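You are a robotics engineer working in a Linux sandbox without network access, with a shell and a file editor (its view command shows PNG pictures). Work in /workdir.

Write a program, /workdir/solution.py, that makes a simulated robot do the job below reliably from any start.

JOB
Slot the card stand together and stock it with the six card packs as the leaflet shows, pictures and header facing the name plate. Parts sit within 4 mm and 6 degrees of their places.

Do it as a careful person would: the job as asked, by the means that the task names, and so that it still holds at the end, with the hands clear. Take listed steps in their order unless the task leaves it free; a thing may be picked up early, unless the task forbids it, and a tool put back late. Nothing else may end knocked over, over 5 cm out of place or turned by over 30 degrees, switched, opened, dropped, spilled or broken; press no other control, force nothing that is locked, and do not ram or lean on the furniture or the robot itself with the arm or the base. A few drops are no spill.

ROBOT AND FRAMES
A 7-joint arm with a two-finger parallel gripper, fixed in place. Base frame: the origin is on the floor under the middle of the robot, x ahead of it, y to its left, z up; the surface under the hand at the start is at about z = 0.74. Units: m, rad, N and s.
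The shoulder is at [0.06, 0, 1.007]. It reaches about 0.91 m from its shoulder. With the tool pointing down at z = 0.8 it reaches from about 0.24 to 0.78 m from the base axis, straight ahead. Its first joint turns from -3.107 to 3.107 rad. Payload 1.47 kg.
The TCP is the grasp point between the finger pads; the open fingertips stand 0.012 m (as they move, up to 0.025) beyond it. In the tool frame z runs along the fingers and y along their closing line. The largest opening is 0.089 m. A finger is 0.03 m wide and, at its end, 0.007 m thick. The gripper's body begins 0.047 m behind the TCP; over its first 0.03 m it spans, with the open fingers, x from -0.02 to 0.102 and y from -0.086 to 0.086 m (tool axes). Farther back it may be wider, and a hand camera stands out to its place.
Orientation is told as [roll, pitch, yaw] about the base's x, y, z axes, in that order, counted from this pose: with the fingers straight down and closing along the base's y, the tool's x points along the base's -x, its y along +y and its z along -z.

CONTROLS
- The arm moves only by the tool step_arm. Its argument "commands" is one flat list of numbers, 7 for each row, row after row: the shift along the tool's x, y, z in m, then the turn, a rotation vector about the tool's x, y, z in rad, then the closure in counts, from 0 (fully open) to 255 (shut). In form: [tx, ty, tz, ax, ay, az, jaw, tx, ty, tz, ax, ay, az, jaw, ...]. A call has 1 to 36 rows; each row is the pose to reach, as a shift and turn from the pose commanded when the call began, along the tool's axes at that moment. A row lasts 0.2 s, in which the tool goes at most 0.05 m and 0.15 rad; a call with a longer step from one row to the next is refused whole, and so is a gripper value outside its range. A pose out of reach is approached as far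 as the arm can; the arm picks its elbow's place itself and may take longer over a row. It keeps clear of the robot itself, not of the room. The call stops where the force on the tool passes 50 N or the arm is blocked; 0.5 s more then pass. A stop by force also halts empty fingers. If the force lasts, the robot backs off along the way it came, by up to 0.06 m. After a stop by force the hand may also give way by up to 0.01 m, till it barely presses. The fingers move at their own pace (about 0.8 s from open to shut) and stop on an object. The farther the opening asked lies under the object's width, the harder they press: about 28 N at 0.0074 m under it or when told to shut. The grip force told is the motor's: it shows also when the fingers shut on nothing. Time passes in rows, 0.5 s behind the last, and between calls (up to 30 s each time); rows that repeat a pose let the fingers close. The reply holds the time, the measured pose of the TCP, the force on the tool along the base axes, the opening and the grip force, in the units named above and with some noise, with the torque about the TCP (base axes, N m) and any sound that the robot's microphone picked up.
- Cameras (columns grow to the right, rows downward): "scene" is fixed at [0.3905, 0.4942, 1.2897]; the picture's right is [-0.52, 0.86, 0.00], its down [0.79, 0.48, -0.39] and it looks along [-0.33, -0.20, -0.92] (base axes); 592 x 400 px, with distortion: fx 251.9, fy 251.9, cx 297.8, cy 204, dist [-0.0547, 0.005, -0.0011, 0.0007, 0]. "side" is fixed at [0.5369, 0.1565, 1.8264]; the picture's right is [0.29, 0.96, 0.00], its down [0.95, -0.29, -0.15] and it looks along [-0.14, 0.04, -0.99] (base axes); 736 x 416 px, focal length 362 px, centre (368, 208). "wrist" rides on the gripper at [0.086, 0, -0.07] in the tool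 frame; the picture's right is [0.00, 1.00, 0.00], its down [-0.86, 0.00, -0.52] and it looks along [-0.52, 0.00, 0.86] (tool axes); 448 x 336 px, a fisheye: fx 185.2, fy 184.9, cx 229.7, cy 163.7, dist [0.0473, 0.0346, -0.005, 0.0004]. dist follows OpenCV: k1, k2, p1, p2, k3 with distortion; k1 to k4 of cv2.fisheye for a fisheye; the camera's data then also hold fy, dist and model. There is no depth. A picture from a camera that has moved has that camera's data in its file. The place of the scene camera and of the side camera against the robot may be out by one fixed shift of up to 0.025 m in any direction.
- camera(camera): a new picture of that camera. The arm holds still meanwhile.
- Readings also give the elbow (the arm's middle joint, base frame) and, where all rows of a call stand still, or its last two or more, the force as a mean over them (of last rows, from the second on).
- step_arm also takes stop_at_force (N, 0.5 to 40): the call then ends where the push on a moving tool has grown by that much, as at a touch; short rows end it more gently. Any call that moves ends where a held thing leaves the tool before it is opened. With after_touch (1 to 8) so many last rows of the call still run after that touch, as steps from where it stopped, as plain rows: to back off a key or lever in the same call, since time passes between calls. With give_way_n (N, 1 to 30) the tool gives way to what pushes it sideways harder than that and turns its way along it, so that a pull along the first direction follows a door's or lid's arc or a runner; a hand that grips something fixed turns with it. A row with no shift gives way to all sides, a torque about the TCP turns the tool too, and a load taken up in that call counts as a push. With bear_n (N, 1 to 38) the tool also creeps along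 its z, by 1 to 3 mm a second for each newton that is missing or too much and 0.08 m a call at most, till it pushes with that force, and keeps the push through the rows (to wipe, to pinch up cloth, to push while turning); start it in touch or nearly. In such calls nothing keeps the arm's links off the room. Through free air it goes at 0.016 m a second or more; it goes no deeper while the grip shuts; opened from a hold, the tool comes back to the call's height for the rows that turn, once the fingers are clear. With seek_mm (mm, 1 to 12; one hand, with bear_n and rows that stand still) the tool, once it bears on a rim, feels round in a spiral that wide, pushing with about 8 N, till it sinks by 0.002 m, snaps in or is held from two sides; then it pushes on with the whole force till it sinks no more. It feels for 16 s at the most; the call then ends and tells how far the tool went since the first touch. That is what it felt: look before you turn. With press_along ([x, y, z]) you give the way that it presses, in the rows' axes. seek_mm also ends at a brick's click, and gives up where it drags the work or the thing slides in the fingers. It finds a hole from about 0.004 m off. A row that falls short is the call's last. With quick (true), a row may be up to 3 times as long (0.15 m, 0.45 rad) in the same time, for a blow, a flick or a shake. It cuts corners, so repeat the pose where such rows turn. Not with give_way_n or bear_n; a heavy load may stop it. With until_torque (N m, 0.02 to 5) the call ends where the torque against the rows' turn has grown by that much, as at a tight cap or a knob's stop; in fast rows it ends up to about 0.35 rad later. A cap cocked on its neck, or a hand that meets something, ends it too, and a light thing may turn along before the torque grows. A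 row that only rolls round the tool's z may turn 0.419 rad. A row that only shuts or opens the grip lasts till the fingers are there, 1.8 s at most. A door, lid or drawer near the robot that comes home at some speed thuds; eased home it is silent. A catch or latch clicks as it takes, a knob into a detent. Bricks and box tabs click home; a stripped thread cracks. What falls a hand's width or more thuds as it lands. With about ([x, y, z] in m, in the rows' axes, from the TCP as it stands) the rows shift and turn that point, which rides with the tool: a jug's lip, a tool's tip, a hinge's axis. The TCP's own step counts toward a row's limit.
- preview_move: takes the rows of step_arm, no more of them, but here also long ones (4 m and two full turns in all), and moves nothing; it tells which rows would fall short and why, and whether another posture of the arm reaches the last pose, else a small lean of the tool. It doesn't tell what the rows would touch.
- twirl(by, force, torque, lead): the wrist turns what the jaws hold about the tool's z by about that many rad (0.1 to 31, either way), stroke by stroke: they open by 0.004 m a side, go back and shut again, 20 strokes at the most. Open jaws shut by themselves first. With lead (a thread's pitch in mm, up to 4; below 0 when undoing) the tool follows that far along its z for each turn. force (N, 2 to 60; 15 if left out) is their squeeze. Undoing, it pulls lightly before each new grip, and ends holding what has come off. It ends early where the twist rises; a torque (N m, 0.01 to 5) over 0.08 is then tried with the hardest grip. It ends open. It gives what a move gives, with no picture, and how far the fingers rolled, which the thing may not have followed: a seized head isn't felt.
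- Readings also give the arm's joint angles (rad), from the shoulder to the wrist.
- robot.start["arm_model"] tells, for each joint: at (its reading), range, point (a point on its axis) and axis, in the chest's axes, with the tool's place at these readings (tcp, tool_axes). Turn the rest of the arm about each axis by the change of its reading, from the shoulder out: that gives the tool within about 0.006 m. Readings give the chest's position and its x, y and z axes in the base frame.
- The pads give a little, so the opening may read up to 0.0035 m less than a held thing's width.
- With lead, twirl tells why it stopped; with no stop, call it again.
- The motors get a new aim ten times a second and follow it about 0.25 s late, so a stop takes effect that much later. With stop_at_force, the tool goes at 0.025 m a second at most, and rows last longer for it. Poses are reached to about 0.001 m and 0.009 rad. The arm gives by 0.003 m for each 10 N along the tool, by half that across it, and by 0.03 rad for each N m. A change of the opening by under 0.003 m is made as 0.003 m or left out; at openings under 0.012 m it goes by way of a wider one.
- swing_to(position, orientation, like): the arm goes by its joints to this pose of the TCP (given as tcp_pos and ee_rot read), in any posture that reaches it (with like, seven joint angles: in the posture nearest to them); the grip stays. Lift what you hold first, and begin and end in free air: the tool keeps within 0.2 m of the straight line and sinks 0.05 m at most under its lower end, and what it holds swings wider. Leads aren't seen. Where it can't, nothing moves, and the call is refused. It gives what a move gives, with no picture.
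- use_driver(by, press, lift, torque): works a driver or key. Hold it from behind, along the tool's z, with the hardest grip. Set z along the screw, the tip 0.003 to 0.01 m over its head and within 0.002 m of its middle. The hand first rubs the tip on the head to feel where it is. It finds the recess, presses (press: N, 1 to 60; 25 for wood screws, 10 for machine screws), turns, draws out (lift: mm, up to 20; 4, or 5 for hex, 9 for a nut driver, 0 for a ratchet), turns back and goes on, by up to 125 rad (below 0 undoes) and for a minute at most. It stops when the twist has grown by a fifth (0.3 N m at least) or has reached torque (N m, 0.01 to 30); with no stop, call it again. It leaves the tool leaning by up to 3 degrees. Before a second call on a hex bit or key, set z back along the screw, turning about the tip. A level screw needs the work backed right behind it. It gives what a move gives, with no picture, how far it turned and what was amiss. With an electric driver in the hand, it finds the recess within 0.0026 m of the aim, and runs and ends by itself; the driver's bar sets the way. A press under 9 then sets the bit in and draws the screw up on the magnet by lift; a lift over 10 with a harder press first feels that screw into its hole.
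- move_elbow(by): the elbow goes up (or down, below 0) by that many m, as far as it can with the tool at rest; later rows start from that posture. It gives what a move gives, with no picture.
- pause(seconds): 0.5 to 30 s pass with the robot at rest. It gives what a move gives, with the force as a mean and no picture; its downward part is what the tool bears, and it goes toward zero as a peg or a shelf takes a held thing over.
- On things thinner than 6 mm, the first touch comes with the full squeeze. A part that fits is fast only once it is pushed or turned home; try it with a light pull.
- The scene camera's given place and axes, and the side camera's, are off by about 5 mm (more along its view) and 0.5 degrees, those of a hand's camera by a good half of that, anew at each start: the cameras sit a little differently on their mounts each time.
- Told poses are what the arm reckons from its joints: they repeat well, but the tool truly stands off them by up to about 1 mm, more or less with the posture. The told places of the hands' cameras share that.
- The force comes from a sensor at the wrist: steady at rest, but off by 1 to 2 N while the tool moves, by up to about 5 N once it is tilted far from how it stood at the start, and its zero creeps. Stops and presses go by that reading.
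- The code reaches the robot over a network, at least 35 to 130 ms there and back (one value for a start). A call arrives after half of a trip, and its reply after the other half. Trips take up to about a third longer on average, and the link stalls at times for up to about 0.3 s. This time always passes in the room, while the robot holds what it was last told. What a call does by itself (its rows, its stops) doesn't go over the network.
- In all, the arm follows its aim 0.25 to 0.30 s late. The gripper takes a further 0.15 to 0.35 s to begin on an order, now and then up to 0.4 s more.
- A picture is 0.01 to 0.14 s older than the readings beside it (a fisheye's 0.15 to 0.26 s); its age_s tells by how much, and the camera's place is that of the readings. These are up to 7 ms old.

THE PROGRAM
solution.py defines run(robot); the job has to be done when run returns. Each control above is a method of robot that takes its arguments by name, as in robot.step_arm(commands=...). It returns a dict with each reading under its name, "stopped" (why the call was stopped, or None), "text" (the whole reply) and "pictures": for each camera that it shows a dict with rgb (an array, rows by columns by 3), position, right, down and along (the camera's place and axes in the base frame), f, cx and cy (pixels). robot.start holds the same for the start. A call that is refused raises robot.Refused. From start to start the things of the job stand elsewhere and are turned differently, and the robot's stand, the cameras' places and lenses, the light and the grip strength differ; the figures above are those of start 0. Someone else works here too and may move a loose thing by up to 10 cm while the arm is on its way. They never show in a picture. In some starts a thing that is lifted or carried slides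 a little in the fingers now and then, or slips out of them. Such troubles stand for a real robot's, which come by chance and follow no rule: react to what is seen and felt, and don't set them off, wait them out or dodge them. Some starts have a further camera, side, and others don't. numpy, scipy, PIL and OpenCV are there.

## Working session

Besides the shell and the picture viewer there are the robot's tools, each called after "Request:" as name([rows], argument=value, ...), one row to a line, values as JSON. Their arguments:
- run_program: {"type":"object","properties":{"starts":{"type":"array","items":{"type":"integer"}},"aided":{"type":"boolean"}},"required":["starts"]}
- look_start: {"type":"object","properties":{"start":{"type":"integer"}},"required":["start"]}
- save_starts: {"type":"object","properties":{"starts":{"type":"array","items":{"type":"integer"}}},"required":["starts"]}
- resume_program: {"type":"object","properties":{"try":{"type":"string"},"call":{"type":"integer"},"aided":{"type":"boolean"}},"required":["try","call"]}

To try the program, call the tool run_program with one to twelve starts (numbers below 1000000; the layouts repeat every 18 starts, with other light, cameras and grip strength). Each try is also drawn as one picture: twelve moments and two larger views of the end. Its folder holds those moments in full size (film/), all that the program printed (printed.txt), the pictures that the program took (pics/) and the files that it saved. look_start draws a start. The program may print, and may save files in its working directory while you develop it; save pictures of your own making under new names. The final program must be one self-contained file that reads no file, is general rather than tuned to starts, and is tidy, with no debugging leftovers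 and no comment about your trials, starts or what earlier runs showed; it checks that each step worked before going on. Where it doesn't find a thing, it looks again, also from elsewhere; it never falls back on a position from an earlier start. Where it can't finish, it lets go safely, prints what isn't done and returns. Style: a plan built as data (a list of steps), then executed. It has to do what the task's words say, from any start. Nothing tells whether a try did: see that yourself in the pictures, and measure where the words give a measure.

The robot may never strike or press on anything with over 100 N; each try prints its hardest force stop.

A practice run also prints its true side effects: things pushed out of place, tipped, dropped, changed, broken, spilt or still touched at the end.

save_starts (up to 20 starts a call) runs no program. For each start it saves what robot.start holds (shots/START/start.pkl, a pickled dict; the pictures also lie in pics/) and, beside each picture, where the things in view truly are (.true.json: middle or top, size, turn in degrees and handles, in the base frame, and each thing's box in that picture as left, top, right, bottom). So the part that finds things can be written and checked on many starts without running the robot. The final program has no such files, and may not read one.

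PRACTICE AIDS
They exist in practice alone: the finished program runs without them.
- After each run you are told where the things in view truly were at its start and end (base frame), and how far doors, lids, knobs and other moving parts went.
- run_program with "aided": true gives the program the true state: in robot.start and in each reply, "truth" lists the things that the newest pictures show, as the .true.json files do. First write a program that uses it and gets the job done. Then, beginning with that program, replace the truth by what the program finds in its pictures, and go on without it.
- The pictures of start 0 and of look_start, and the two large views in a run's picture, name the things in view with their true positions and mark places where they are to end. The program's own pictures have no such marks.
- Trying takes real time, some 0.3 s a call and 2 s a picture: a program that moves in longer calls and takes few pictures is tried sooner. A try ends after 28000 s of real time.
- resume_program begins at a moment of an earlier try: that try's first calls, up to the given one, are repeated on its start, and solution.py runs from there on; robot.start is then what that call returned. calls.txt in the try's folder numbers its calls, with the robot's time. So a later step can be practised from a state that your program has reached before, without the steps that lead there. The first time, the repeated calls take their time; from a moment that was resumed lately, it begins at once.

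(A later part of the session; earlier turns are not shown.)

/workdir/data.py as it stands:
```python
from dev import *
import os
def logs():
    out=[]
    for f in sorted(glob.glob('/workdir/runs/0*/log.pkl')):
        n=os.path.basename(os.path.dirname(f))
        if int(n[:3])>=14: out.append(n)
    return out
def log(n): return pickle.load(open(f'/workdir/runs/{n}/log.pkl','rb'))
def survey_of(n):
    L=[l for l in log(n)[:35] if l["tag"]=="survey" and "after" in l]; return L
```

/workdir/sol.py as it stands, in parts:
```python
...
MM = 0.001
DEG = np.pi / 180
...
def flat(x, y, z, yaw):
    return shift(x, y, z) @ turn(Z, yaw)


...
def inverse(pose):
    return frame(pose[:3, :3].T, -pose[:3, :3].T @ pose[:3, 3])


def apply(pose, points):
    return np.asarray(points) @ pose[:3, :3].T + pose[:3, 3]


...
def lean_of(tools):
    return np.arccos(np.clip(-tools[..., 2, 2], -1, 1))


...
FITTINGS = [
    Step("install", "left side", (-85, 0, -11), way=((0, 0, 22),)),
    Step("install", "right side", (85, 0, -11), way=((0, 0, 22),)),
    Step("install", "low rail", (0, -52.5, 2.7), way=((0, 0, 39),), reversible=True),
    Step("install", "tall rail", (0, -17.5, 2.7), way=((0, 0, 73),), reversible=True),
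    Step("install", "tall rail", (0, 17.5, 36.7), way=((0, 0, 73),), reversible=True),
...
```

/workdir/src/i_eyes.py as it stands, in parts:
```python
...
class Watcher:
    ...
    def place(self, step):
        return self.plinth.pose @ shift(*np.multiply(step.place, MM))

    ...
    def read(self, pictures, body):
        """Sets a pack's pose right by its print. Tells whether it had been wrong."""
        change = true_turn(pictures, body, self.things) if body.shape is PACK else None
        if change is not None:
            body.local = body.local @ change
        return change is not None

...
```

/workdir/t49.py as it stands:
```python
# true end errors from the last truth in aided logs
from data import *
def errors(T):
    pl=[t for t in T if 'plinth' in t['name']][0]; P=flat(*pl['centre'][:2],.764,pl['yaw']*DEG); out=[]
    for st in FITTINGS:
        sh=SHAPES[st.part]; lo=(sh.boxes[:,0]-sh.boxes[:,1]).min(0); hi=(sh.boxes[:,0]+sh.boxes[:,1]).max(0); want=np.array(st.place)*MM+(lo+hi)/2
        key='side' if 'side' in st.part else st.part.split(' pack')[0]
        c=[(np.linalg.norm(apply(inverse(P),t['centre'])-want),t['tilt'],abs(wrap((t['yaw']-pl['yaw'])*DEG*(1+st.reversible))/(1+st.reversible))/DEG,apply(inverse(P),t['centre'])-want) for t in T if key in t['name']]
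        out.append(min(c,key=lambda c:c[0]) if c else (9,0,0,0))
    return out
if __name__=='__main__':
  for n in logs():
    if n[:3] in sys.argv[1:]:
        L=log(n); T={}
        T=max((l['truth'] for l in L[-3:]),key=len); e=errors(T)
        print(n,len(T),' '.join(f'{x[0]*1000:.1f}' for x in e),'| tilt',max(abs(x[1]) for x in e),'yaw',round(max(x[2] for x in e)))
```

Request:
run_program(starts=[98,99,61,62,64,67,68,58], aided=true)

```text
start 98: the program ran to its end; ended at 797 s after 375 calls; force stops 0; side effects: none; picture: runs/054_start98/film.png
truly, at the start (base frame, m): stand plinth middle [0.448, 0.146, 0.755], turned 78.0 degrees; stepped side middle [0.33, 0.358, 0.824], turned -135.0 degrees; stepped side middle [0.374, 0.402, 0.824], turned -135.0 degrees; low rail middle [0.233, 0.262, 0.771], turned -45.0 degrees; tall rail middle [0.265, 0.293, 0.788], turned -45.0 degrees; tall rail middle [0.297, 0.325, 0.788], turned -45.0 degrees; header panel middle [0.41, 0.438, 0.814], turned -45.0 degrees; divided shelf middle [0.728, 0.049, 0.772], turned -45.0 degrees; strawberry card pack middle [0.804, -0.071, 0.784], turned 41.0 degrees; strawberry card pack middle [0.766, -0.183, 0.753], turned 75.0 degrees; divided shelf middle [0.861, 0.091, 0.772], turned -148.0 degrees; sunflower card pack middle [0.718, -0.039, 0.784], turned -42.0 degrees; sunflower card pack middle [0.577, -0.03, 0.784], turned 32.0 degrees; divided shelf middle [0.594, 0.269, 0.772], turned -45.0 degrees; rose card pack middle [0.636, 0.042, 0.784], turned -42.0 degrees; rose card pack middle [0.653, -0.088, 0.784], turned 95.0 degrees
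truly, at the end (base frame, m): stand plinth middle [0.448, 0.146, 0.755], turned 78.0 degrees; stepped side middle [0.431, 0.066, 0.825], turned 78.0 degrees; stepped side middle [0.465, 0.225, 0.825], turned 78.0 degrees; low rail middle [0.499, 0.135, 0.786], turned -102.0 degrees; tall rail middle [0.465, 0.142, 0.803], turned -102.0 degrees; tall rail middle [0.431, 0.149, 0.837], turned 78.0 degrees; header panel middle [0.397, 0.157, 0.897], turned 78.0 degrees; divided shelf middle [0.448, 0.146, 0.83], turned 78.0 degrees; strawberry card pack middle [0.491, 0.18, 0.813], turned 78.0 degrees; strawberry card pack middle [0.472, 0.096, 0.813], turned 77.0 degrees; divided shelf middle [0.481, 0.138, 0.796], turned 77.0 degrees; sunflower card pack middle [0.457, 0.188, 0.847], turned 78.0 degrees; sunflower card pack middle [0.439, 0.104, 0.847], turned 78.0 degrees; divided shelf middle [0.413, 0.153, 0.864], turned 78.0 degrees; rose card pack middle [0.404, 0.111, 0.881], turned 78.0 degrees; rose card pack middle [0.423, 0.196, 0.881], turned 78.0 degrees
The stand is built and stocked.
t285 #36 TROUBLE the fingers missed the shelf shelf z0.816; lose shelf; move shelf aside w29 lean 25>25; move strawberry pack aside w76 lean 53>35; read turned strawberry pack; move strawberry pack aside w76 lean 25>65 | worst 1.7

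start 99: the program ran to its end; ended at 620 s after 316 calls; force stops 0; side effects: none; picture: runs/054_start99/film.png
truly, at the start (base frame, m): stand plinth middle [0.486, 0.257, 0.755], turned 54.0 degrees; stepped side middle [0.307, 0.453, 0.824], turned -131.0 degrees; stepped side middle [0.348, 0.5, 0.824], turned -131.0 degrees; low rail middle [0.218, 0.35, 0.771], turned -41.0 degrees; tall rail middle [0.248, 0.384, 0.788], turned -41.0 degrees; tall rail middle [0.277, 0.418, 0.788], turned -41.0 degrees; header panel middle [0.382, 0.539, 0.814], turned -41.0 degrees; divided shelf middle [0.727, 0.174, 0.772], turned -41.0 degrees; strawberry card pack middle [0.593, 0.111, 0.784], turned -38.0 degrees; strawberry card pack middle [0.676, 0.002, 0.784], turned 20.0 degrees; divided shelf middle [0.84, 0.242, 0.772], turned 23.0 degrees; sunflower card pack middle [0.723, 0.085, 0.784], turned -38.0 degrees; sunflower card pack middle [0.555, 0.049, 0.784], turned 62.0 degrees; divided shelf middle [0.565, 0.404, 0.772], turned -47.0 degrees; rose card pack middle [0.584, -0.031, 0.784], turned -49.0 degrees; rose card pack middle [0.771, 0.024, 0.784], turned -135.0 degrees
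truly, at the end (base frame, m): stand plinth middle [0.486, 0.257, 0.755], turned 54.0 degrees; stepped side middle [0.438, 0.192, 0.825], turned 54.0 degrees; stepped side middle [0.534, 0.323, 0.825], turned 54.0 degrees; low rail middle [0.528, 0.226, 0.786], turned -126.0 degrees; tall rail middle [0.499, 0.247, 0.803], turned -126.0 degrees; tall rail middle [0.471, 0.268, 0.837], turned -126.0 degrees; header panel middle [0.443, 0.289, 0.897], turned 54.0 degrees; divided shelf middle [0.457, 0.279, 0.864], turned 54.0 degrees; strawberry card pack middle [0.489, 0.201, 0.813], turned 54.0 degrees; strawberry card pack middle [0.541, 0.271, 0.813], turned 54.0 degrees; divided shelf middle [0.486, 0.259, 0.83], turned 54.0 degrees; sunflower card pack middle [0.512, 0.292, 0.847], turned 54.0 degrees; sunflower card pack middle [0.461, 0.222, 0.847], turned 54.0 degrees; divided shelf middle [0.514, 0.238, 0.796], turned -126.0 degrees; rose card pack middle [0.433, 0.244, 0.881], turned 54.0 degrees; rose card pack middle [0.484, 0.313, 0.881], turned 54.0 degrees
The stand is built and stocked.
move shelf aside w29 lean 35>35 | worst 2.2

start 61: the program ran to its end; ended at 1196 s after 514 calls; force stops 0; side effects: none; picture: runs/054_start61/film.png
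truly, at the start (base frame, m): stand plinth middle [0.486, 0.253, 0.755], turned -41.0 degrees; stepped side middle [0.39, 0.484, 0.824], turned -137.0 degrees; stepped side middle [0.435, 0.527, 0.824], turned -137.0 degrees; low rail middle [0.291, 0.39, 0.771], turned -47.0 degrees; tall rail middle [0.323, 0.421, 0.788], turned -47.0 degrees; tall rail middle [0.356, 0.452, 0.788], turned -47.0 degrees; header panel middle [0.472, 0.562, 0.814], turned -47.0 degrees; divided shelf middle [0.78, 0.165, 0.772], turned -47.0 degrees; strawberry card pack middle [0.863, 0.063, 0.784], turned 7.0 degrees; strawberry card pack middle [0.634, 0.015, 0.784], turned -52.0 degrees; divided shelf middle [0.91, 0.187, 0.772], turned -93.0 degrees; sunflower card pack middle [0.696, 0.067, 0.784], turned 43.0 degrees; sunflower card pack middle [0.676, 0.145, 0.784], turned -143.0 degrees; divided shelf middle [0.604, 0.38, 0.772], turned 91.0 degrees; rose card pack middle [0.685, -0.096, 0.784], turned 124.0 degrees; rose card pack middle [0.741, -0.053, 0.784], turned 55.0 degrees
truly, at the end (base frame, m): stand plinth middle [0.486, 0.253, 0.755], turned -42.0 degrees; stepped side middle [0.425, 0.307, 0.825], turned -42.0 degrees; stepped side middle [0.547, 0.199, 0.825], turned -42.0 degrees; low rail middle [0.451, 0.214, 0.786], turned 139.0 degrees; tall rail middle [0.475, 0.24, 0.803], turned 138.0 degrees; tall rail middle [0.498, 0.266, 0.837], turned -42.0 degrees; header panel middle [0.521, 0.292, 0.897], turned -42.0 degrees; divided shelf middle [0.463, 0.228, 0.796], turned -42.0 degrees; strawberry card pack middle [0.495, 0.198, 0.813], turned -42.0 degrees; strawberry card pack middle [0.43, 0.255, 0.813], turned -42.0 degrees; divided shelf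 middle [0.509, 0.28, 0.864], turned -42.0 degrees; sunflower card pack middle [0.454, 0.282, 0.847], turned -42.0 degrees; sunflower card pack middle [0.518, 0.224, 0.847], turned -42.0 degrees; divided shelf middle [0.486, 0.253, 0.83], turned 138.0 degrees; rose card pack middle [0.476, 0.308, 0.881], turned -42.0 degrees; rose card pack middle [0.541, 0.251, 0.881], turned -42.0 degrees
The stand is built and stocked.
move shelf aside w4 lean 45>45; review right side redo []; t491 #65 TROUBLE the part slipped out of the fingers rose pack z1.060; lose rose pack; move strawberry pack aside w20 lean 25>25; t694 #90 TROUBLE the part slipped out of the fingers strawberry pack z0.917; lose strawberry pack; move strawberry pack aside w76 lean 29>30; swung strawberry pack 0.2 -1.5 -0.2 0.0 -0.4 5.7; move strawberry pack aside w76 lean 28>62; t797 #99 TROUBLE the part slipped out of the fingers strawberry pack z0.903; lose strawberry pack; move strawberry pack aside w76 lean 0>0; t856 #104 TROUBLE the part slipped out of the fingers strawberry pack z0.859; lose strawberry pack; move strawberry pack aside w76 lean 0>0; t914 #109 TROUBLE the part slipped out of the fingers strawberry pack z0.859; lose strawberry pack; move strawberry pack aside w76 lean 0>0; move strawberry pack aside w76 lean 35>55; read turned strawberry pack; move strawberry pack aside w20 lean 0>0; move strawberry pack aside w20 lean 35>55 | worst 2.1

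start 62: the program ran to its end; ended at 891 s after 443 calls; force stops 0; side effects: none; picture: runs/054_start62/film.png
truly, at the start (base frame, m): stand plinth middle [0.448, 0.146, 0.755], turned 78.0 degrees; stepped side middle [0.33, 0.358, 0.824], turned -135.0 degrees; stepped side middle [0.374, 0.402, 0.824], turned -135.0 degrees; low rail middle [0.233, 0.262, 0.771], turned -45.0 degrees; tall rail middle [0.265, 0.293, 0.788], turned -45.0 degrees; tall rail middle [0.297, 0.325, 0.788], turned -45.0 degrees; header panel middle [0.41, 0.438, 0.814], turned -45.0 degrees; divided shelf middle [0.728, 0.049, 0.772], turned -45.0 degrees; strawberry card pack middle [0.804, -0.071, 0.784], turned 41.0 degrees; strawberry card pack middle [0.766, -0.183, 0.753], turned 75.0 degrees; divided shelf middle [0.861, 0.091, 0.772], turned -148.0 degrees; sunflower card pack middle [0.718, -0.039, 0.784], turned -42.0 degrees; sunflower card pack middle [0.577, -0.03, 0.784], turned 32.0 degrees; divided shelf middle [0.594, 0.269, 0.772], turned -45.0 degrees; rose card pack middle [0.636, 0.042, 0.784], turned -42.0 degrees; rose card pack middle [0.653, -0.088, 0.784], turned 95.0 degrees
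truly, at the end (base frame, m): stand plinth middle [0.448, 0.146, 0.755], turned 78.0 degrees; stepped side middle [0.431, 0.067, 0.825], turned 78.0 degrees; stepped side middle [0.465, 0.225, 0.825], turned 78.0 degrees; low rail middle [0.499, 0.135, 0.786], turned 78.0 degrees; tall rail middle [0.465, 0.142, 0.803], turned -102.0 degrees; tall rail middle [0.431, 0.149, 0.837], turned 78.0 degrees; header panel middle [0.397, 0.157, 0.897], turned 78.0 degrees; divided shelf middle [0.414, 0.153, 0.864], turned 78.0 degrees; strawberry card pack middle [0.493, 0.181, 0.813], turned 78.0 degrees; strawberry card pack middle [0.473, 0.097, 0.813], turned 78.0 degrees; divided shelf middle [0.482, 0.138, 0.796], turned -103.0 degrees; sunflower card pack middle [0.458, 0.188, 0.847], turned 77.0 degrees; sunflower card pack middle [0.439, 0.104, 0.847], turned 78.0 degrees; divided shelf middle [0.447, 0.145, 0.83], turned 78.0 degrees; rose card pack middle [0.404, 0.111, 0.881], turned 78.0 degrees; rose card pack middle [0.423, 0.196, 0.881], turned 78.0 degrees
The stand is built and stocked.
review left side redo []; t324 #46 TROUBLE the part slipped out of the fingers shelf z0.960; lose shelf; move shelf aside w29 lean 25>25; lose strawberry pack; t490 #69 TROUBLE the strawberry pack is not where it was None z0.877; t528 #74 TROUBLE the part slipped out of the fingers rose pack z1.049; lose rose pack; move strawberry pack aside w76 lean 53>35; swung strawberry pack 0.9 -4.0 -3.2 0.1 -0.2 0.0; read turned strawberry pack; move strawberry pack aside w20 lean 35>55; move strawberry pack aside w20 lean 35>55; review strawberry pack redo [] | worst 2.4

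start 64: the program ran to its end; ended at 858 s after 407 calls; force stops 0; side effects: none; picture: runs/054_start64/film.png
truly, at the start (base frame, m): stand plinth middle [0.437, 0.243, 0.755], turned -129.0 degrees; stepped side middle [0.324, 0.421, 0.824], turned -134.0 degrees; stepped side middle [0.367, 0.465, 0.824], turned -134.0 degrees; low rail middle [0.229, 0.323, 0.771], turned -44.0 degrees; tall rail middle [0.26, 0.355, 0.788], turned -44.0 degrees; tall rail middle [0.292, 0.387, 0.788], turned -44.0 degrees; header panel middle [0.403, 0.502, 0.814], turned -44.0 degrees; divided shelf middle [0.727, 0.118, 0.772], turned -44.0 degrees; strawberry card pack middle [0.598, 0.054, 0.784], turned -74.0 degrees; strawberry card pack middle [0.699, -0.126, 0.783], turned 102.0 degrees; divided shelf middle [0.869, 0.179, 0.772], turned 75.0 degrees; sunflower card pack middle [0.737, 0.026, 0.784], turned -55.0 degrees; sunflower card pack middle [0.531, -0.017, 0.784], turned -27.0 degrees; divided shelf middle [0.59, 0.335, 0.772], turned -44.0 degrees; rose card pack middle [0.635, 0.109, 0.784], turned -41.0 degrees; rose card pack middle [0.714, -0.042, 0.784], turned 102.0 degrees
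truly, at the end (base frame, m): stand plinth middle [0.438, 0.243, 0.755], turned -129.0 degrees; stepped side middle [0.489, 0.305, 0.825], turned -129.0 degrees; stepped side middle [0.386, 0.18, 0.825], turned -129.0 degrees; low rail middle [0.397, 0.276, 0.786], turned -130.0 degrees; tall rail middle [0.424, 0.254, 0.803], turned -129.0 degrees; tall rail middle [0.451, 0.231, 0.837], turned -129.0 degrees; header panel middle [0.478, 0.209, 0.897], turned -129.0 degrees; divided shelf middle [0.465, 0.221, 0.864], turned -129.0 degrees; strawberry card pack middle [0.384, 0.232, 0.813], turned -129.0 degrees; strawberry card pack middle [0.438, 0.299, 0.813], turned -129.0 degrees; divided shelf middle [0.412, 0.265, 0.796], turned 51.0 degrees; sunflower card pack middle [0.41, 0.21, 0.847], turned -129.0 degrees; sunflower card pack middle [0.466, 0.277, 0.847], turned -129.0 degrees; divided shelf middle [0.439, 0.243, 0.83], turned 51.0 degrees; rose card pack middle [0.437, 0.188, 0.881], turned -129.0 degrees; rose card pack middle [0.491, 0.254, 0.881], turned -130.0 degrees
The stand is built and stocked.
move shelf aside w4 lean 35>35; review left side redo []; t465 #60 TROUBLE the part slipped out of the fingers rose pack z0.972; lose rose pack; t556 #70 TROUBLE the part slipped out of the fingers rose pack z1.037; lose rose pack; swung sunflower pack 0.0 3.3 -3.9 4.0 -0.1 -0.0; t725 #90 TROUBLE the part slipped out of the fingers strawberry pack z0.929; lose strawberry pack | worst 1.9

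start 67: the program ran to its end; ended at 739 s after 388 calls; force stops 0; side effects: none; picture: runs/054_start67/film.png
truly, at the start (base frame, m): stand plinth middle [0.464, 0.346, 0.755], turned 153.0 degrees; stepped side middle [0.301, 0.538, 0.824], turned -132.0 degrees; stepped side middle [0.342, 0.584, 0.824], turned -132.0 degrees; low rail middle [0.209, 0.437, 0.771], turned -42.0 degrees; tall rail middle [0.239, 0.47, 0.788], turned -42.0 degrees; tall rail middle [0.269, 0.504, 0.788], turned -42.0 degrees; header panel middle [0.377, 0.622, 0.814], turned -42.0 degrees; divided shelf middle [0.714, 0.25, 0.772], turned -42.0 degrees; strawberry card pack middle [0.625, 0.194, 0.784], turned -128.0 degrees; strawberry card pack middle [0.554, 0.066, 0.784], turned -50.0 degrees; divided shelf middle [0.758, 0.298, 0.772], turned -42.0 degrees; sunflower card pack middle [0.856, 0.28, 0.784], turned -32.0 degrees; sunflower card pack middle [0.535, 0.142, 0.784], turned -46.0 degrees; divided shelf middle [0.595, 0.446, 0.772], turned 118.0 degrees; rose card pack middle [0.718, 0.168, 0.784], turned -76.0 degrees; rose card pack middle [0.678, 0.014, 0.784], turned -143.0 degrees
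truly, at the end (base frame, m): stand plinth middle [0.464, 0.346, 0.755], turned 153.0 degrees; stepped side middle [0.536, 0.309, 0.825], turned 153.0 degrees; stepped side middle [0.391, 0.382, 0.825], turned 153.0 degrees; low rail middle [0.487, 0.393, 0.786], turned -27.0 degrees; tall rail middle [0.471, 0.361, 0.803], turned 153.0 degrees; tall rail middle [0.456, 0.33, 0.837], turned -27.0 degrees; header panel middle [0.44, 0.299, 0.897], turned 153.0 degrees; divided shelf middle [0.463, 0.346, 0.83], turned 153.0 degrees; strawberry card pack middle [0.441, 0.399, 0.813], turned 154.0 degrees; strawberry card pack middle [0.518, 0.358, 0.813], turned 153.0 degrees; divided shelf middle [0.448, 0.314, 0.864], turned 154.0 degrees; sunflower card pack middle [0.425, 0.366, 0.847], turned 154.0 degrees; sunflower card pack middle [0.503, 0.327, 0.847], turned 153.0 degrees; divided shelf middle [0.479, 0.376, 0.796], turned 153.0 degrees; rose card pack middle [0.409, 0.335, 0.881], turned 154.0 degrees; rose card pack middle [0.486, 0.296, 0.881], turned 154.0 degrees
The stand is built and stocked.
move sunflower pack aside w76 lean 45>45; review left side redo []; swung right side 0.1 -1.0 -13.4 -0.4 -0.1 -0.3; review right side redo [] | worst 2.4

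start 68: the program ran to its end; ended at 630 s after 323 calls; force stops 0; side effects: none; picture: runs/054_start68/film.png
truly, at the start (base frame, m): stand plinth middle [0.544, 0.152, 0.755], turned -32.0 degrees; stepped side middle [0.392, 0.38, 0.824], turned -134.0 degrees; stepped side middle [0.435, 0.425, 0.824], turned -134.0 degrees; low rail middle [0.297, 0.282, 0.771], turned -44.0 degrees; tall rail middle [0.328, 0.314, 0.788], turned -44.0 degrees; tall rail middle [0.36, 0.347, 0.788], turned -44.0 degrees; header panel middle [0.47, 0.462, 0.814], turned -44.0 degrees; divided shelf middle [0.796, 0.08, 0.772], turned -44.0 degrees; strawberry card pack middle [0.66, 0.024, 0.784], turned -41.0 degrees; strawberry card pack middle [0.698, -0.102, 0.784], turned -48.0 degrees; divided shelf middle [0.916, 0.113, 0.772], turned -32.0 degrees; sunflower card pack middle [0.657, -0.115, 0.784], turned 137.0 degrees; sunflower card pack middle [0.615, -0.023, 0.784], turned -48.0 degrees; divided shelf middle [0.658, 0.296, 0.772], turned -44.0 degrees; rose card pack middle [0.726, 0.057, 0.784], turned 97.0 degrees; rose card pack middle [0.781, -0.048, 0.784], turned -51.0 degrees
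truly, at the end (base frame, m): stand plinth middle [0.544, 0.152, 0.755], turned -32.0 degrees; stepped side middle [0.476, 0.195, 0.825], turned -32.0 degrees; stepped side middle [0.613, 0.109, 0.825], turned -32.0 degrees; low rail middle [0.516, 0.108, 0.786], turned -32.0 degrees; tall rail middle [0.535, 0.138, 0.803], turned 148.0 degrees; tall rail middle [0.554, 0.167, 0.837], turned -32.0 degrees; header panel middle [0.572, 0.197, 0.897], turned -32.0 degrees; divided shelf middle [0.545, 0.152, 0.83], turned -32.0 degrees; strawberry card pack middle [0.489, 0.145, 0.813], turned -32.0 degrees; strawberry card pack middle [0.563, 0.098, 0.813], turned -32.0 degrees; divided shelf middle [0.564, 0.182, 0.864], turned -32.0 degrees; sunflower card pack middle [0.582, 0.13, 0.847], turned -32.0 degrees; sunflower card pack middle [0.507, 0.174, 0.847], turned -32.0 degrees; divided shelf middle [0.527, 0.123, 0.796], turned -32.0 degrees; rose card pack middle [0.527, 0.204, 0.881], turned -32.0 degrees; rose card pack middle [0.6, 0.158, 0.881], turned -32.0 degrees
The stand is built and stocked.
move shelf aside w29 lean 62>62 | worst 2.1

start 58: the program ran to its end; ended at 644 s after 324 calls; force stops 0; side effects: none; picture: runs/054_start58/film.png
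truly, at the start (base frame, m): stand plinth middle [0.495, 0.265, 0.755], turned 56.0 degrees; stepped side middle [0.368, 0.431, 0.824], turned -135.0 degrees; stepped side middle [0.412, 0.475, 0.824], turned -135.0 degrees; low rail middle [0.272, 0.335, 0.771], turned -45.0 degrees; tall rail middle [0.304, 0.366, 0.788], turned -45.0 degrees; tall rail middle [0.336, 0.398, 0.788], turned -45.0 degrees; header panel middle [0.448, 0.512, 0.814], turned -45.0 degrees; divided shelf middle [0.768, 0.124, 0.772], turned -45.0 degrees; strawberry card pack middle [0.63, 0.07, 0.784], turned -42.0 degrees; strawberry card pack middle [0.632, -0.038, 0.784], turned -115.0 degrees; divided shelf middle [0.881, 0.161, 0.772], turned 17.0 degrees; sunflower card pack middle [0.757, 0.035, 0.784], turned -42.0 degrees; sunflower card pack middle [0.757, -0.036, 0.784], turned 126.0 degrees; divided shelf middle [0.679, 0.247, 0.772], turned 44.0 degrees; rose card pack middle [0.676, 0.116, 0.784], turned -42.0 degrees; rose card pack middle [0.722, -0.096, 0.784], turned -129.0 degrees
truly, at the end (base frame, m): stand plinth middle [0.495, 0.265, 0.755], turned 56.0 degrees; stepped side middle [0.449, 0.199, 0.825], turned 55.0 degrees; stepped side middle [0.541, 0.332, 0.825], turned 56.0 degrees; low rail middle [0.538, 0.236, 0.786], turned -125.0 degrees; tall rail middle [0.509, 0.256, 0.803], turned 56.0 degrees; tall rail middle [0.48, 0.276, 0.837], turned 56.0 degrees; header panel middle [0.451, 0.295, 0.897], turned 56.0 degrees; divided shelf middle [0.524, 0.247, 0.796], turned 56.0 degrees; strawberry card pack middle [0.548, 0.281, 0.813], turned 56.0 degrees; strawberry card pack middle [0.497, 0.211, 0.813], turned 56.0 degrees; divided shelf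 middle [0.466, 0.287, 0.864], turned 55.0 degrees; sunflower card pack middle [0.471, 0.23, 0.847], turned 55.0 degrees; sunflower card pack middle [0.52, 0.302, 0.847], turned 55.0 degrees; divided shelf middle [0.495, 0.267, 0.83], turned -124.0 degrees; rose card pack middle [0.441, 0.25, 0.881], turned 55.0 degrees; rose card pack middle [0.491, 0.321, 0.881], turned 55.0 degrees
The stand is built and stocked.
move shelf aside w29 lean 35>35 | worst 1.8
```

```bash
cd /workdir; python3 t49.py 054 | cut -c1-200; grep -v '>>' runs/054_start61/detail.txt | awk '/#90 TROUBLE/{f=1} f' | grep -vE "^adjust|   at " | head -48 | cut -c1-140; echo; grep -v '>>' runs/054_start67/detail.txt | grep -B5 -A9 "swung right" | cut -c1-140; echo; grep -v '>>' runs/054_start98/detail.txt | grep -B5 -A7 "missed the shelf" | cut -c1-140
```

```text
054_start58 16 1.6 0.8 0.7 1.0 1.3 0.8 2.5 2.1 1.6 1.5 2.2 0.5 2.7 3.6 0.9 | tilt 0 yaw 1
054_start61 16 0.7 0.6 0.3 0.8 0.4 0.3 1.2 0.5 1.2 2.4 0.4 1.2 1.2 1.4 1.5 | tilt 0 yaw 1
054_start62 16 0.7 0.7 0.5 0.5 0.7 0.4 0.6 1.5 0.9 1.6 1.7 1.0 1.6 0.8 2.4 | tilt 0 yaw 1
054_start64 16 1.3 0.8 0.4 0.5 1.2 1.3 0.5 1.1 1.3 0.7 1.8 2.1 1.6 1.5 0.5 | tilt 0 yaw 1
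054_start67 16 0.6 1.0 0.9 1.2 0.5 0.4 1.0 1.1 1.6 0.5 2.0 1.6 1.8 0.7 3.1 | tilt 0 yaw 1
054_start68 16 1.1 0.2 0.6 0.9 0.8 0.6 1.6 1.1 1.8 0.1 2.3 1.4 2.4 0.9 2.8 | tilt 0 yaw 0
054_start98 16 0.3 0.7 0.5 0.5 0.7 0.4 1.0 0.5 1.5 1.6 1.7 1.0 1.0 2.2 0.2 | tilt 1 yaw 1
054_start99 16 0.9 0.1 0.6 1.2 1.1 1.3 1.7 2.1 1.7 0.4 2.2 1.1 1.7 1.6 2.1 | tilt 0 yaw 0
** t694 #90 TROUBLE the part slipped out of the fingers strawberry pack z0.917
** lose strawberry pack
  feel False -0.1 0.3 -0.1 0.0 0.0 0.0 | -0.1 -0.6 -0.4
  find strawberry pack True 3 0.98/170 1s [ 880.9    8.4  751.7   13.4 -116.9 -121.4] sound 0.88
** move strawberry pack aside w76 lean 29>30
93 t741 take strawberry pack 0.95/116 d[1.8 1.7 0.2 -0.0 0.4 0.3] hand[0.5 0.1 0.7] 
  feel False -0.3 -0.3 -0.6 -0.1 0.1 -0.0 | -0.5 -0.6 0.6
94 t746 take strawberry pack 0.88/78 d[-0.4 0.3 0.4 -0.1 0.1 0.1] hand[0.0 0.0 0.0] 
  feel False -0.6 0.7 -0.1 -0.1 0.1 -0.0 | -0.4 -0.7 -0.2
95 t754 measure_load strawberry pack 0.79/78 d[-0.1 0.6 0.1 0.0 -0.2 0.0] hand[0.0 0.0 0.0] 
** swung strawberry pack 0.2 -1.5 -0.2 0.0 -0.4 5.7
  feel True 3.7 -0.4 -4.6 0.1 0.2 0.0 | 0.0 -0.9 -0.1
96 t762 put strawberry pack 0.98/116 d[0.1 0.1 -0.0 0.0 0.2 -0.0] hand[-0.4 -0.0 0.3] 
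** move strawberry pack aside w76 lean 28>62
97 t786 take strawberry pack 0.97/115 d[-0.9 0.0 0.6 0.0 0.2 0.1] hand[-0.7 -0.3 0.5] 
  feel False -0.5 -0.5 -0.2 -0.0 0.2 -0.2 | -0.3 -0.6 0.4
98 t790 take strawberry pack 0.98/97 d[-0.0 -0.5 -0.1 0.1 0.1 0.2] hand[0.0 0.0 0.0] 
  feel False 0.3 0.1 -0.6 -0.0 0.2 -0.2 | -0.2 -0.6 0.4
** t797 #99 TROUBLE the part slipped out of the fingers strawberry pack z0.903
** lose strawberry pack
  feel False 0.1 0.2 -0.2 -0.2 -0.1 0.0 | -0.6 -0.2 -0.1
  find strawberry pack True 3 0.99/185 1s [689.5 187.  754.9  88.6  19.7  20.6] sound 0.90
** move strawberry pack aside w76 lean 0>0
102 t847 take strawberry pack 0.98/146 d[0.5 0.1 0.2 0.2 0.2 -0.0] hand[-0.6 -0.5 0.8] header:0.23
  feel False 0.4 0.3 0.1 0.2 -0.2 -0.2 | -0.7 -0.7 -0.1
103 t852 take strawberry pack 0.99/148 d[-0.1 -1.3 -0.6 1.0 0.3 0.1] hand[-0.8 -0.5 0.1] 
  feel False -0.3 0.3 0.0 -0.0 0.3 -0.2 | -0.7 -0.7 -0.7
** t856 #104 TROUBLE the part slipped out of the fingers strawberry pack z0.859
** lose strawberry pack
  feel False -0.1 0.1 -0.8 -0.2 0.1 0.0 | -0.5 -0.9 0.0
  find strawberry pack True 3 0.99/164 0s [ 692.9  176.7  754.    13.  -120.  -120.7] sound 0.89
** move strawberry pack aside w76 lean 0>0
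107 t901 take strawberry pack 0.98/147 d[0.1 0.0 -0.8 -0.1 0.0 0.0] hand[-0.3 0.0 1.3] 
  feel False 0.1 0.2 0.6 -0.2 -0.3 0.3 | -0.4 -0.5 0.1
108 t906 take strawberry pack 0.97/149 d[0.2 -1.5 0.7 -0.7 -0.0 -0.0] hand[-0.2 0.4 0.4] 
  feel False 0.1 -0.2 0.7 -0.2 -0.3 -0.2 | -0.1 -0.7 -0.8
** t914 #109 TROUBLE the part slipped out of the fingers strawberry pack z0.859
** lose strawberry pack
  feel False -0.4 -0.0 0.2 0.0 0.0 0.0 | -0.4 -0.3 0.0
  find strawberry pack True 3 0.96/103 1s [ 677.6  126.1  754.3   27.7 -112.4 -111.4] sound 0.85
** move strawberry pack aside w76 lean 0>0
112 t963 take strawberry pack 0.99/145 d[-0.2 0.1 0.3 -0.0 0.0 0.0] hand[-0.7 0.0 0.9] 
  feel False -0.4 0.3 -0.1 -0.0 -0.1 0.1 | -0.1 -0.8 0.4
113 t968 take strawberry pack 0.97/148 d[0.6 -1.0 -0.2 -0.0 0.1 0.7] hand[-0.6 1.9 1.1] 
  feel False -0.3 0.5 -0.3 -0.0 -0.1 0.1 | -0.3 -0.6 -0.4
114 t977 measure_load strawberry pack 0.99/146 d[0.1 -0.3 0.1 0.1 -0.1 0.7] hand[-0.7 -0.7 0.4] 
  feel True 0.0 0.4 -6.3 0.1 -0.1 0.1 | -0.7 -0.5 1.0
115 t984 put strawberry pack 0.99/147 d[-1.3 0.1 -0.4 -0.0 0.1 0.1] hand[-0.7 -0.5 0.5] 

  feel False 0.2 0.4 -1.8 0.1 0.3 -0.1 | -0.2 -1.1 4.7
31 t225 measure_load right side 0.73/96 d[-0.3 0.1 -0.7 -0.0 -0.0 -0.2] hand[-0.5 -0.3 0.9] 
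  feel True 0.7 0.5 -28.6 -0.1 -0.1 0.2 | 0.1 -0.3 1.8
  feel False 0.2 -0.2 -0.1 -0.2 -0.1 0.1 | 0.4 -0.2 0.6
32 t232 measure_load right side 0.67/98 d[-0.1 -0.1 -1.2 0.0 0.1 -0.1] hand[-0.4 -0.5 0.3] 
** swung right side 0.1 -1.0 -13.4 -0.4 -0.1 -0.3
  feel True 0.2 -0.1 -15.3 0.1 0.2 -0.1 | 0.6 -0.2 1.5
  feel False -0.6 0.2 -0.3 0.2 -0.2 -0.1 | 0.3 -0.3 0.9
33 t240 measure_load right side 0.71/90 d[-0.0 -0.1 -1.8 0.0 0.0 0.0] hand[-0.4 -0.5 0.9] 
  feel True -0.6 0.2 -11.9 0.0 0.2 0.1 | 0.3 -0.5 0.9
34 t246 put right side 0.94/106 d[-0.6 -0.4 0.5 0.2 -0.0 -0.3] hand[-0.3 -0.2 0.3] 
adjust 3 #38 -2.5 0.7 -3.1 -0.3 0.2 -0.3 rack:0.95 low :0.92 tall:0.96 tall:0.93 left:0.95 righ:0.88 head:0.93 plin:0.95 stra:0.97 stra:0.96
adjust 3 #38 -2.5 0.7 -3.1 -0.3 0.2 -0.3 rack:0.95 low :0.92 tall:0.96 tall:0.93 left:0.95 righ:0.88 head:0.94 plin:0.96 stra:0.98 stra:0.96
** review right side redo []
move low rail final w5 lean 0>0

  feel True 0.8 0.3 -4.9 -0.0 -0.0 0.2 | 0.3 0.2 0.6
34 t270 put header 0.82/110 d[-0.2 0.2 0.2 0.2 0.1 0.2] hand[-0.3 -0.2 0.1] 
move shelf final w4 lean 15>15
35 t280 take shelf 0.98/89 d[0.2 -0.0 0.0 0.0 -0.1 -0.1] hand[-1.2 -0.7 1.2] 
  feel False -0.7 -0.3 0.1 0.0 -0.2 0.1 | 0.5 -0.6 0.2
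** t285 #36 TROUBLE the fingers missed the shelf shelf z0.816
   at ['attempt', 'install', 'advance', 'shift_part', 'shift_part', 'take']
** lose shelf
  feel False -0.5 -0.1 -0.1 0.1 -0.2 0.1 | 0.2 -0.2 -0.2
adjust 3 #39 1.4 -0.8 -1.2 0.1 -0.0 0.1 rack:0.98 low :0.95 tall:0.83 tall:0.89 left:0.82 righ:0.62 head:0.93 plin:0.83 stra:0.94 stra:0.97 
  find shelf True 3 0.96/257 1s [705.6 107.5 746.4   0.4  -0.1 -45. ] sound 0.90
adjust 3 #39 1.4 -0.8 -1.2 0.1 -0.0 0.1 rack:0.98 low :0.95 tall:0.83 tall:0.89 left:0.83 righ:0.62 head:0.93 plin:0.83 stra:0.94 stra:0.97 
move shelf final w4 lean 15>15
```

```bash
cd /workdir; cat t49.py | cut -c1-260; grep -v '>>' runs/054_start67/detail.txt | grep -B14 "swung right" | head -10 | cut -c1-140; python3 - <<'E'
from data import *
L=log('054_start67')
for i in range(26,35): print(i,L[i]['tag'],round(L[i]['width'],4),[(t['centre'],t['tilt']) for t in L[i]['truth'] or [] if 'side' in t['name']],(L[i]['hand'][:3,3]*1000).round() if 'hand' in L[i] else '')
E
```

```text
# true end errors from the last truth in aided logs
from data import *
def errors(T):
    pl=[t for t in T if 'plinth' in t['name']][0]; P=flat(*pl['centre'][:2],.764,pl['yaw']*DEG); out=[]
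    for st in FITTINGS:
        sh=SHAPES[st.part]; lo=(sh.boxes[:,0]-sh.boxes[:,1]).min(0); hi=(sh.boxes[:,0]+sh.boxes[:,1]).max(0); want=np.array(st.place)*MM+(lo+hi)/2
        key='side' if 'side' in st.part else st.part.split(' pack')[0]
        c=[(np.linalg.norm(apply(inverse(P),t['centre'])-want),t['tilt'],abs(wrap((t['yaw']-pl['yaw'])*DEG*(1+st.reversible))/(1+st.reversible))/DEG,apply(inverse(P),t['centre'])-want) for t in T if key in t['name']]
        out.append(min(c,key=lambda c:c[0]) if c else (9,0,0,0))
    return out
if __name__=='__main__':
  for n in logs():
    if n[:3] in sys.argv[1:]:
        L=log(n); T={}
        T=max((l['truth'] for l in L[-3:]),key=len); e=errors(T)
        print(n,len(T),' '.join(f'{x[0]*1000:.1f}' for x in e),'| tilt',max(abs(x[1]) for x in e),'yaw',round(max(x[2] for x in e)))
adjust 3 #28 -2.5 0.7 -3.1 -0.3 0.2 -0.3 rack:0.97 low :0.83 tall:0.95 tall:0.91 left:0.88 righ:0.84 head:0.85 plin:0.97 stra:0.97 stra:0.95
** review left side redo []
move right side final w5 lean 0>0
28 t207 take right side 0.90/153 d[0.6 0.3 0.1 -0.2 -0.1 0.2] hand[-0.3 0.3 0.8] 
  feel False 1.1 0.3 -0.9 0.2 0.0 0.0 | 0.2 0.0 0.9
29 t211 take right side 0.80/95 d[-0.0 -0.2 0.0 0.1 -0.2 0.3] hand[-0.2 -0.1 1.2] 
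  feel False 0.0 -0.2 -0.1 0.2 -0.1 0.1 | 0.2 0.1 -0.2
30 t218 measure_load right side 0.77/99 d[0.4 0.2 1.7 -0.1 -0.1 0.5] hand[-0.3 -0.5 0.7] 
  feel True -0.2 0.3 -28.1 0.1 0.1 -0.1 | 0.2 -1.0 0.4
  feel False 0.2 0.4 -1.8 0.1 0.3 -0.1 | -0.2 -1.1 4.7
26 take_stock 0.004 [([0.536, 0.309, 0.825], 0), ([0.342, 0.584, 0.824], 0)] [553. 316. 966.]
27 take_stock 0.004 [([0.536, 0.309, 0.825], 0), ([0.342, 0.584, 0.824], 0)] [560. 298. 966.]
28 take 0.0208 [([0.536, 0.309, 0.825], 0), ([0.342, 0.584, 0.824], 0)] [354. 569. 913.]
29 take 0.0053 [([0.536, 0.309, 0.825], 0), ([0.342, 0.585, 0.824], 0)] [354. 569. 869.]
30 measure_load 0.005 [([0.536, 0.309, 0.825], 0), ([0.392, 0.383, 0.835], 0)] [380. 368. 892.]
31 measure_load 0.005 [([0.536, 0.309, 0.825], 0), ([0.388, 0.387, 0.836], 0)] [375. 371. 893.]
32 measure_load 0.0053 [([0.536, 0.309, 0.825], 0), ([0.387, 0.387, 0.836], 0)] [375. 372. 892.]
33 measure_load 0.0053 [([0.536, 0.309, 0.825], 0), ([0.386, 0.387, 0.849], 0)] [374. 371. 905.]
34 put 0.0168 [([0.536, 0.309, 0.825], 0), ([0.392, 0.382, 0.825], 0)] [380. 369. 936.]
```

```bash
cd /workdir; cat > t83.py <<'E'
from t49 import *
import re
R=[]
for n in logs():
    if n[:3] in ('029','030','041','048','051','054'):
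        L=log(n); T=max((l['truth'] for l in L[-3:]),key=len)
        if len(T)<16: continue
        e=errors(T); txt=open(f'runs/{n}/detail.txt').read()
        fin=[np.array(m.split(),float) for m in re.findall(r'final \w+ pack \[(.*?)\]',txt)]
        if len(fin)!=6 or max(x[0] for x in e)>.008: continue
        for k,(x,st) in enumerate(zip(e[9:],FITTINGS[9:])):
            s=np.sign(st.place[0]); R.append((x[3][0]*1000*s,x[3][1]*1000,x[3][2]*1000,x[0]*1000,fin[k][0]*s,fin[k][1],k))
R=np.array(R); print(len(R),'true out,y,z,dist, own out,y'); print('mean',R.mean(0)[:6]); print('std',R.std(0)[:6]); print('pct dist',np.percentile(R[:,3],[50,90,99,100]))
print('out pct',np.percentile(R[:,0],[1,10,50,90,99])); print('own out pct',np.percentile(R[:,4],[1,10,50,90,99]))
for k in range(6): print(k,R[R[:,6]==k].mean(0)[:6])
print(R[np.argsort(-R[:,3])[:6]])
n=m=0
for f in glob.glob('runs/0*/detail.txt'):
    if f[5:8] in ('029','030','041','048','051','054'):
        for blk in re.split(r'\n(?=move |\*\* move )',open(f).read())[1:]:
            if re.match(r'move \w+ pack final',blk) and ' put ' in blk: n+=1; m+=blk.split(' put ')[0].count('measure_load')>2
print('retries',m,n)
E
python3 t83.py
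```

```text
198 true out,y,z,dist, own out,y
mean [ 1.325 -0.205 -0.     1.697  1.441 -0.353]
std [0.706 1.07  0.    0.749 0.499 0.81 ]
pct dist [1.678 2.62  3.736 4.012]
out pct [-0.318  0.426  1.374  2.203  2.729]
own out pct [0.197 0.9   1.5   2.    2.4  ]
0 [ 0.954 -0.001 -0.     1.288  1.191 -0.124]
1 [ 1.517 -0.094 -0.     1.806  1.585 -0.121]
2 [ 1.245  0.001 -0.     1.503  1.388 -0.13 ]
3 [ 1.583 -0.286 -0.     1.915  1.555 -0.348]
4 [ 1.229 -0.175 -0.     1.695  1.333 -0.515]
5 [ 1.423 -0.673 -0.     1.974  1.597 -0.879]
[[ 1.187 -3.832 -0.     4.012  2.    -1.8    5.   ]
 [ 2.308 -2.972 -0.     3.763  2.    -3.2    3.   ]
 [ 0.866 -3.633 -0.     3.735  0.1   -2.2    4.   ]
 [ 2.525 -2.547 -0.     3.587  1.7   -1.6    2.   ]
 [ 1.65   3.146 -0.     3.552  1.6    1.     4.   ]
 [ 1.799 -2.718 -0.     3.259  1.5   -2.6    5.   ]]
retries 1 199
```

```bash
cd /workdir; cat > t84.py <<'E'
from t49 import *
import re
rows=[]
for n in logs():
    if n[:3] in ('029','030','041','048','051','054'):
        L=log(n); T=max((l['truth'] for l in L[-3:]),key=len)
        if len(T)<16: continue
        e=errors(T); txt=open(f'runs/{n}/detail.txt').read()
        fin=[np.array(m.split(),float) for m in re.findall(r'final \w+ pack \[(.*?)\]',txt)]
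        if len(fin)!=6 or max(x[0] for x in e)>.008: continue
        pl=[t for t in T if 'plinth' in t['name']][0]; P=flat(*pl['centre'][:2],.764,pl['yaw']*DEG)
        for k,st in enumerate(FITTINGS[9:]):
            want=np.array(st.place)*MM; seq=[]; grip=None
            for i,l in enumerate(L):
                c=[apply(inverse(P),t['centre'])-want for t in l['truth'] or [] if st.part.split()[0] in t['name']]
                c=[x for x in c if np.abs(x[:2]).max()<.008 and x[2]<.07]
                own=[apply(inverse([s for s in l.get('after',l['before']) if s['name']=='plinth'][0]['pose']),s['pose'][:3,3])-want for s in l.get('after',l['before']) if s['name']==st.part] if any(s['name']=='plinth' for s in l.get('after',l['before'])) else []
                own=[x for x in own if np.abs(x[:2]).max()<.008 and x[2]<.07]
                if c and own:
                    if l['tag']=='measure_load' and c[0][2]>.03: grip=(round(l['width']*1000),round(lean_of(l['hand'])/DEG)); 
                    if c[0][2]>.03 or l['tag'] in('put','take_stock'): seq.append((l['tag'][:3],round(c[0][1]*1000,1),round(own[0][1]*1000,1)))
            rows.append((round(e[9+k][3][1]*1000,1),n,k,grip,seq[:2]+seq[-1:]))
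for r in sorted(rows,key=lambda r:-abs(r[0]))[:14]: print(*r)
for w in (lambda g:g and g[0]<30,lambda g:g and g[0]>30):
    y=np.array([r[0] for r in rows if w(r[3])]); print(len(y),y.mean().round(2),y.std().round(2))
E
python3 t84.py
```

```text
-3.8 041_start91 5 (74, 16) [('mea', np.float64(-3.2), np.float64(0.6)), ('put', np.float64(-3.8), np.float64(-1.5)), ('tak', np.float64(-3.8), np.float64(-1.8))]
-3.6 041_start91 4 (74, 1) [('mea', np.float64(-3.0), np.float64(1.0)), ('put', np.float64(-3.6), np.float64(-1.7)), ('tak', np.float64(-3.6), np.float64(-2.2))]
3.1 054_start58 4 (73, 15) [('mea', np.float64(1.5), np.float64(-0.8)), ('put', np.float64(2.9), np.float64(0.9)), ('tak', np.float64(3.1), np.float64(1.0))]
-3.0 048_start122 3 (75, 15) [('tak', np.float64(5.6), np.float64(4.7)), ('tak', np.float64(5.6), np.float64(4.7)), ('tak', np.float64(-3.0), np.float64(-3.2))]
-2.8 041_start91 1 (75, 0) [('mea', np.float64(-2.6), np.float64(0.0)), ('put', np.float64(-2.8), np.float64(-1.1)), ('tak', np.float64(-2.8), np.float64(-1.1))]
-2.7 030_start80 5 (74, 16) [('mea', np.float64(-1.5), np.float64(-0.0)), ('put', np.float64(-2.7), np.float64(-2.2)), ('tak', np.float64(-2.7), np.float64(-2.6))]
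-2.5 041_start91 2 (75, 1) [('mea', np.float64(-1.8), np.float64(0.5)), ('put', np.float64(-2.5), np.float64(-0.8)), ('tak', np.float64(-2.5), np.float64(-1.6))]
2.4 029_start73 5 (73, 0) [('mea', np.float64(1.0), np.float64(-0.6)), ('put', np.float64(2.4), np.float64(0.4)), ('tak', np.float64(2.4), np.float64(1.1))]
-2.4 029_start78 4 (74, 16) [('mea', np.float64(-2.4), np.float64(0.5)), ('put', np.float64(-2.4), np.float64(-1.2)), ('tak', np.float64(-2.4), np.float64(-1.6))]
2.0 029_start70 2 (75, 1) [('mea', np.float64(0.0), np.float64(-0.0)), ('put', np.float64(2.0), np.float64(0.7)), ('tak', np.float64(2.0), np.float64(0.6))]
-2.0 029_start76 3 (75, 0) [('mea', np.float64(-0.6), np.float64(0.8)), ('put', np.float64(-2.0), np.float64(-0.5)), ('tak', np.float64(-2.0), np.float64(-1.1))]
1.9 029_start71 4 (74, 15) [('mea', np.float64(1.9), np.float64(0.3)), ('put', np.float64(1.9), np.float64(0.5)), ('tak', np.float64(1.9), np.float64(1.6))]
1.9 030_start81 0 (76, 1) [('mea', np.float64(1.9), np.float64(0.6)), ('put', np.float64(1.9), np.float64(0.4)), ('tak', np.float64(1.9), np.float64(0.4))]
-1.9 041_start91 0 (75, 0) [('mea', np.float64(-2.6), np.float64(0.2)), ('put', np.float64(-1.9), np.float64(-0.3)), ('tak', np.float64(-1.9), np.float64(-0.8))]
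0 nan nan
198 -0.2 1.07/workdir/t84.py:25: RuntimeWarning: Mean of empty slice.
  y=np.array([r[0] for r in rows if w(r[3])]); print(len(y),y.mean().round(2),y.std().round(2))
numpy/_core/_methods.py:144: RuntimeWarning: invalid value encountered in scalar divide
  ret = ret.dtype.type(ret / rcount)
numpy/_core/_methods.py:222: RuntimeWarning: Degrees of freedom <= 0 for slice
  ret = _var(a, axis=axis, dtype=dtype, out=out, ddof=ddof,
numpy/_core/_methods.py:180: RuntimeWarning: invalid value encountered in divide
  arrmean = um.true_divide(arrmean, div, out=arrmean,
numpy/_core/_methods.py:214: RuntimeWarning: invalid value encountered in scalar divide
  ret = ret.dtype.type(ret / rcount)
```

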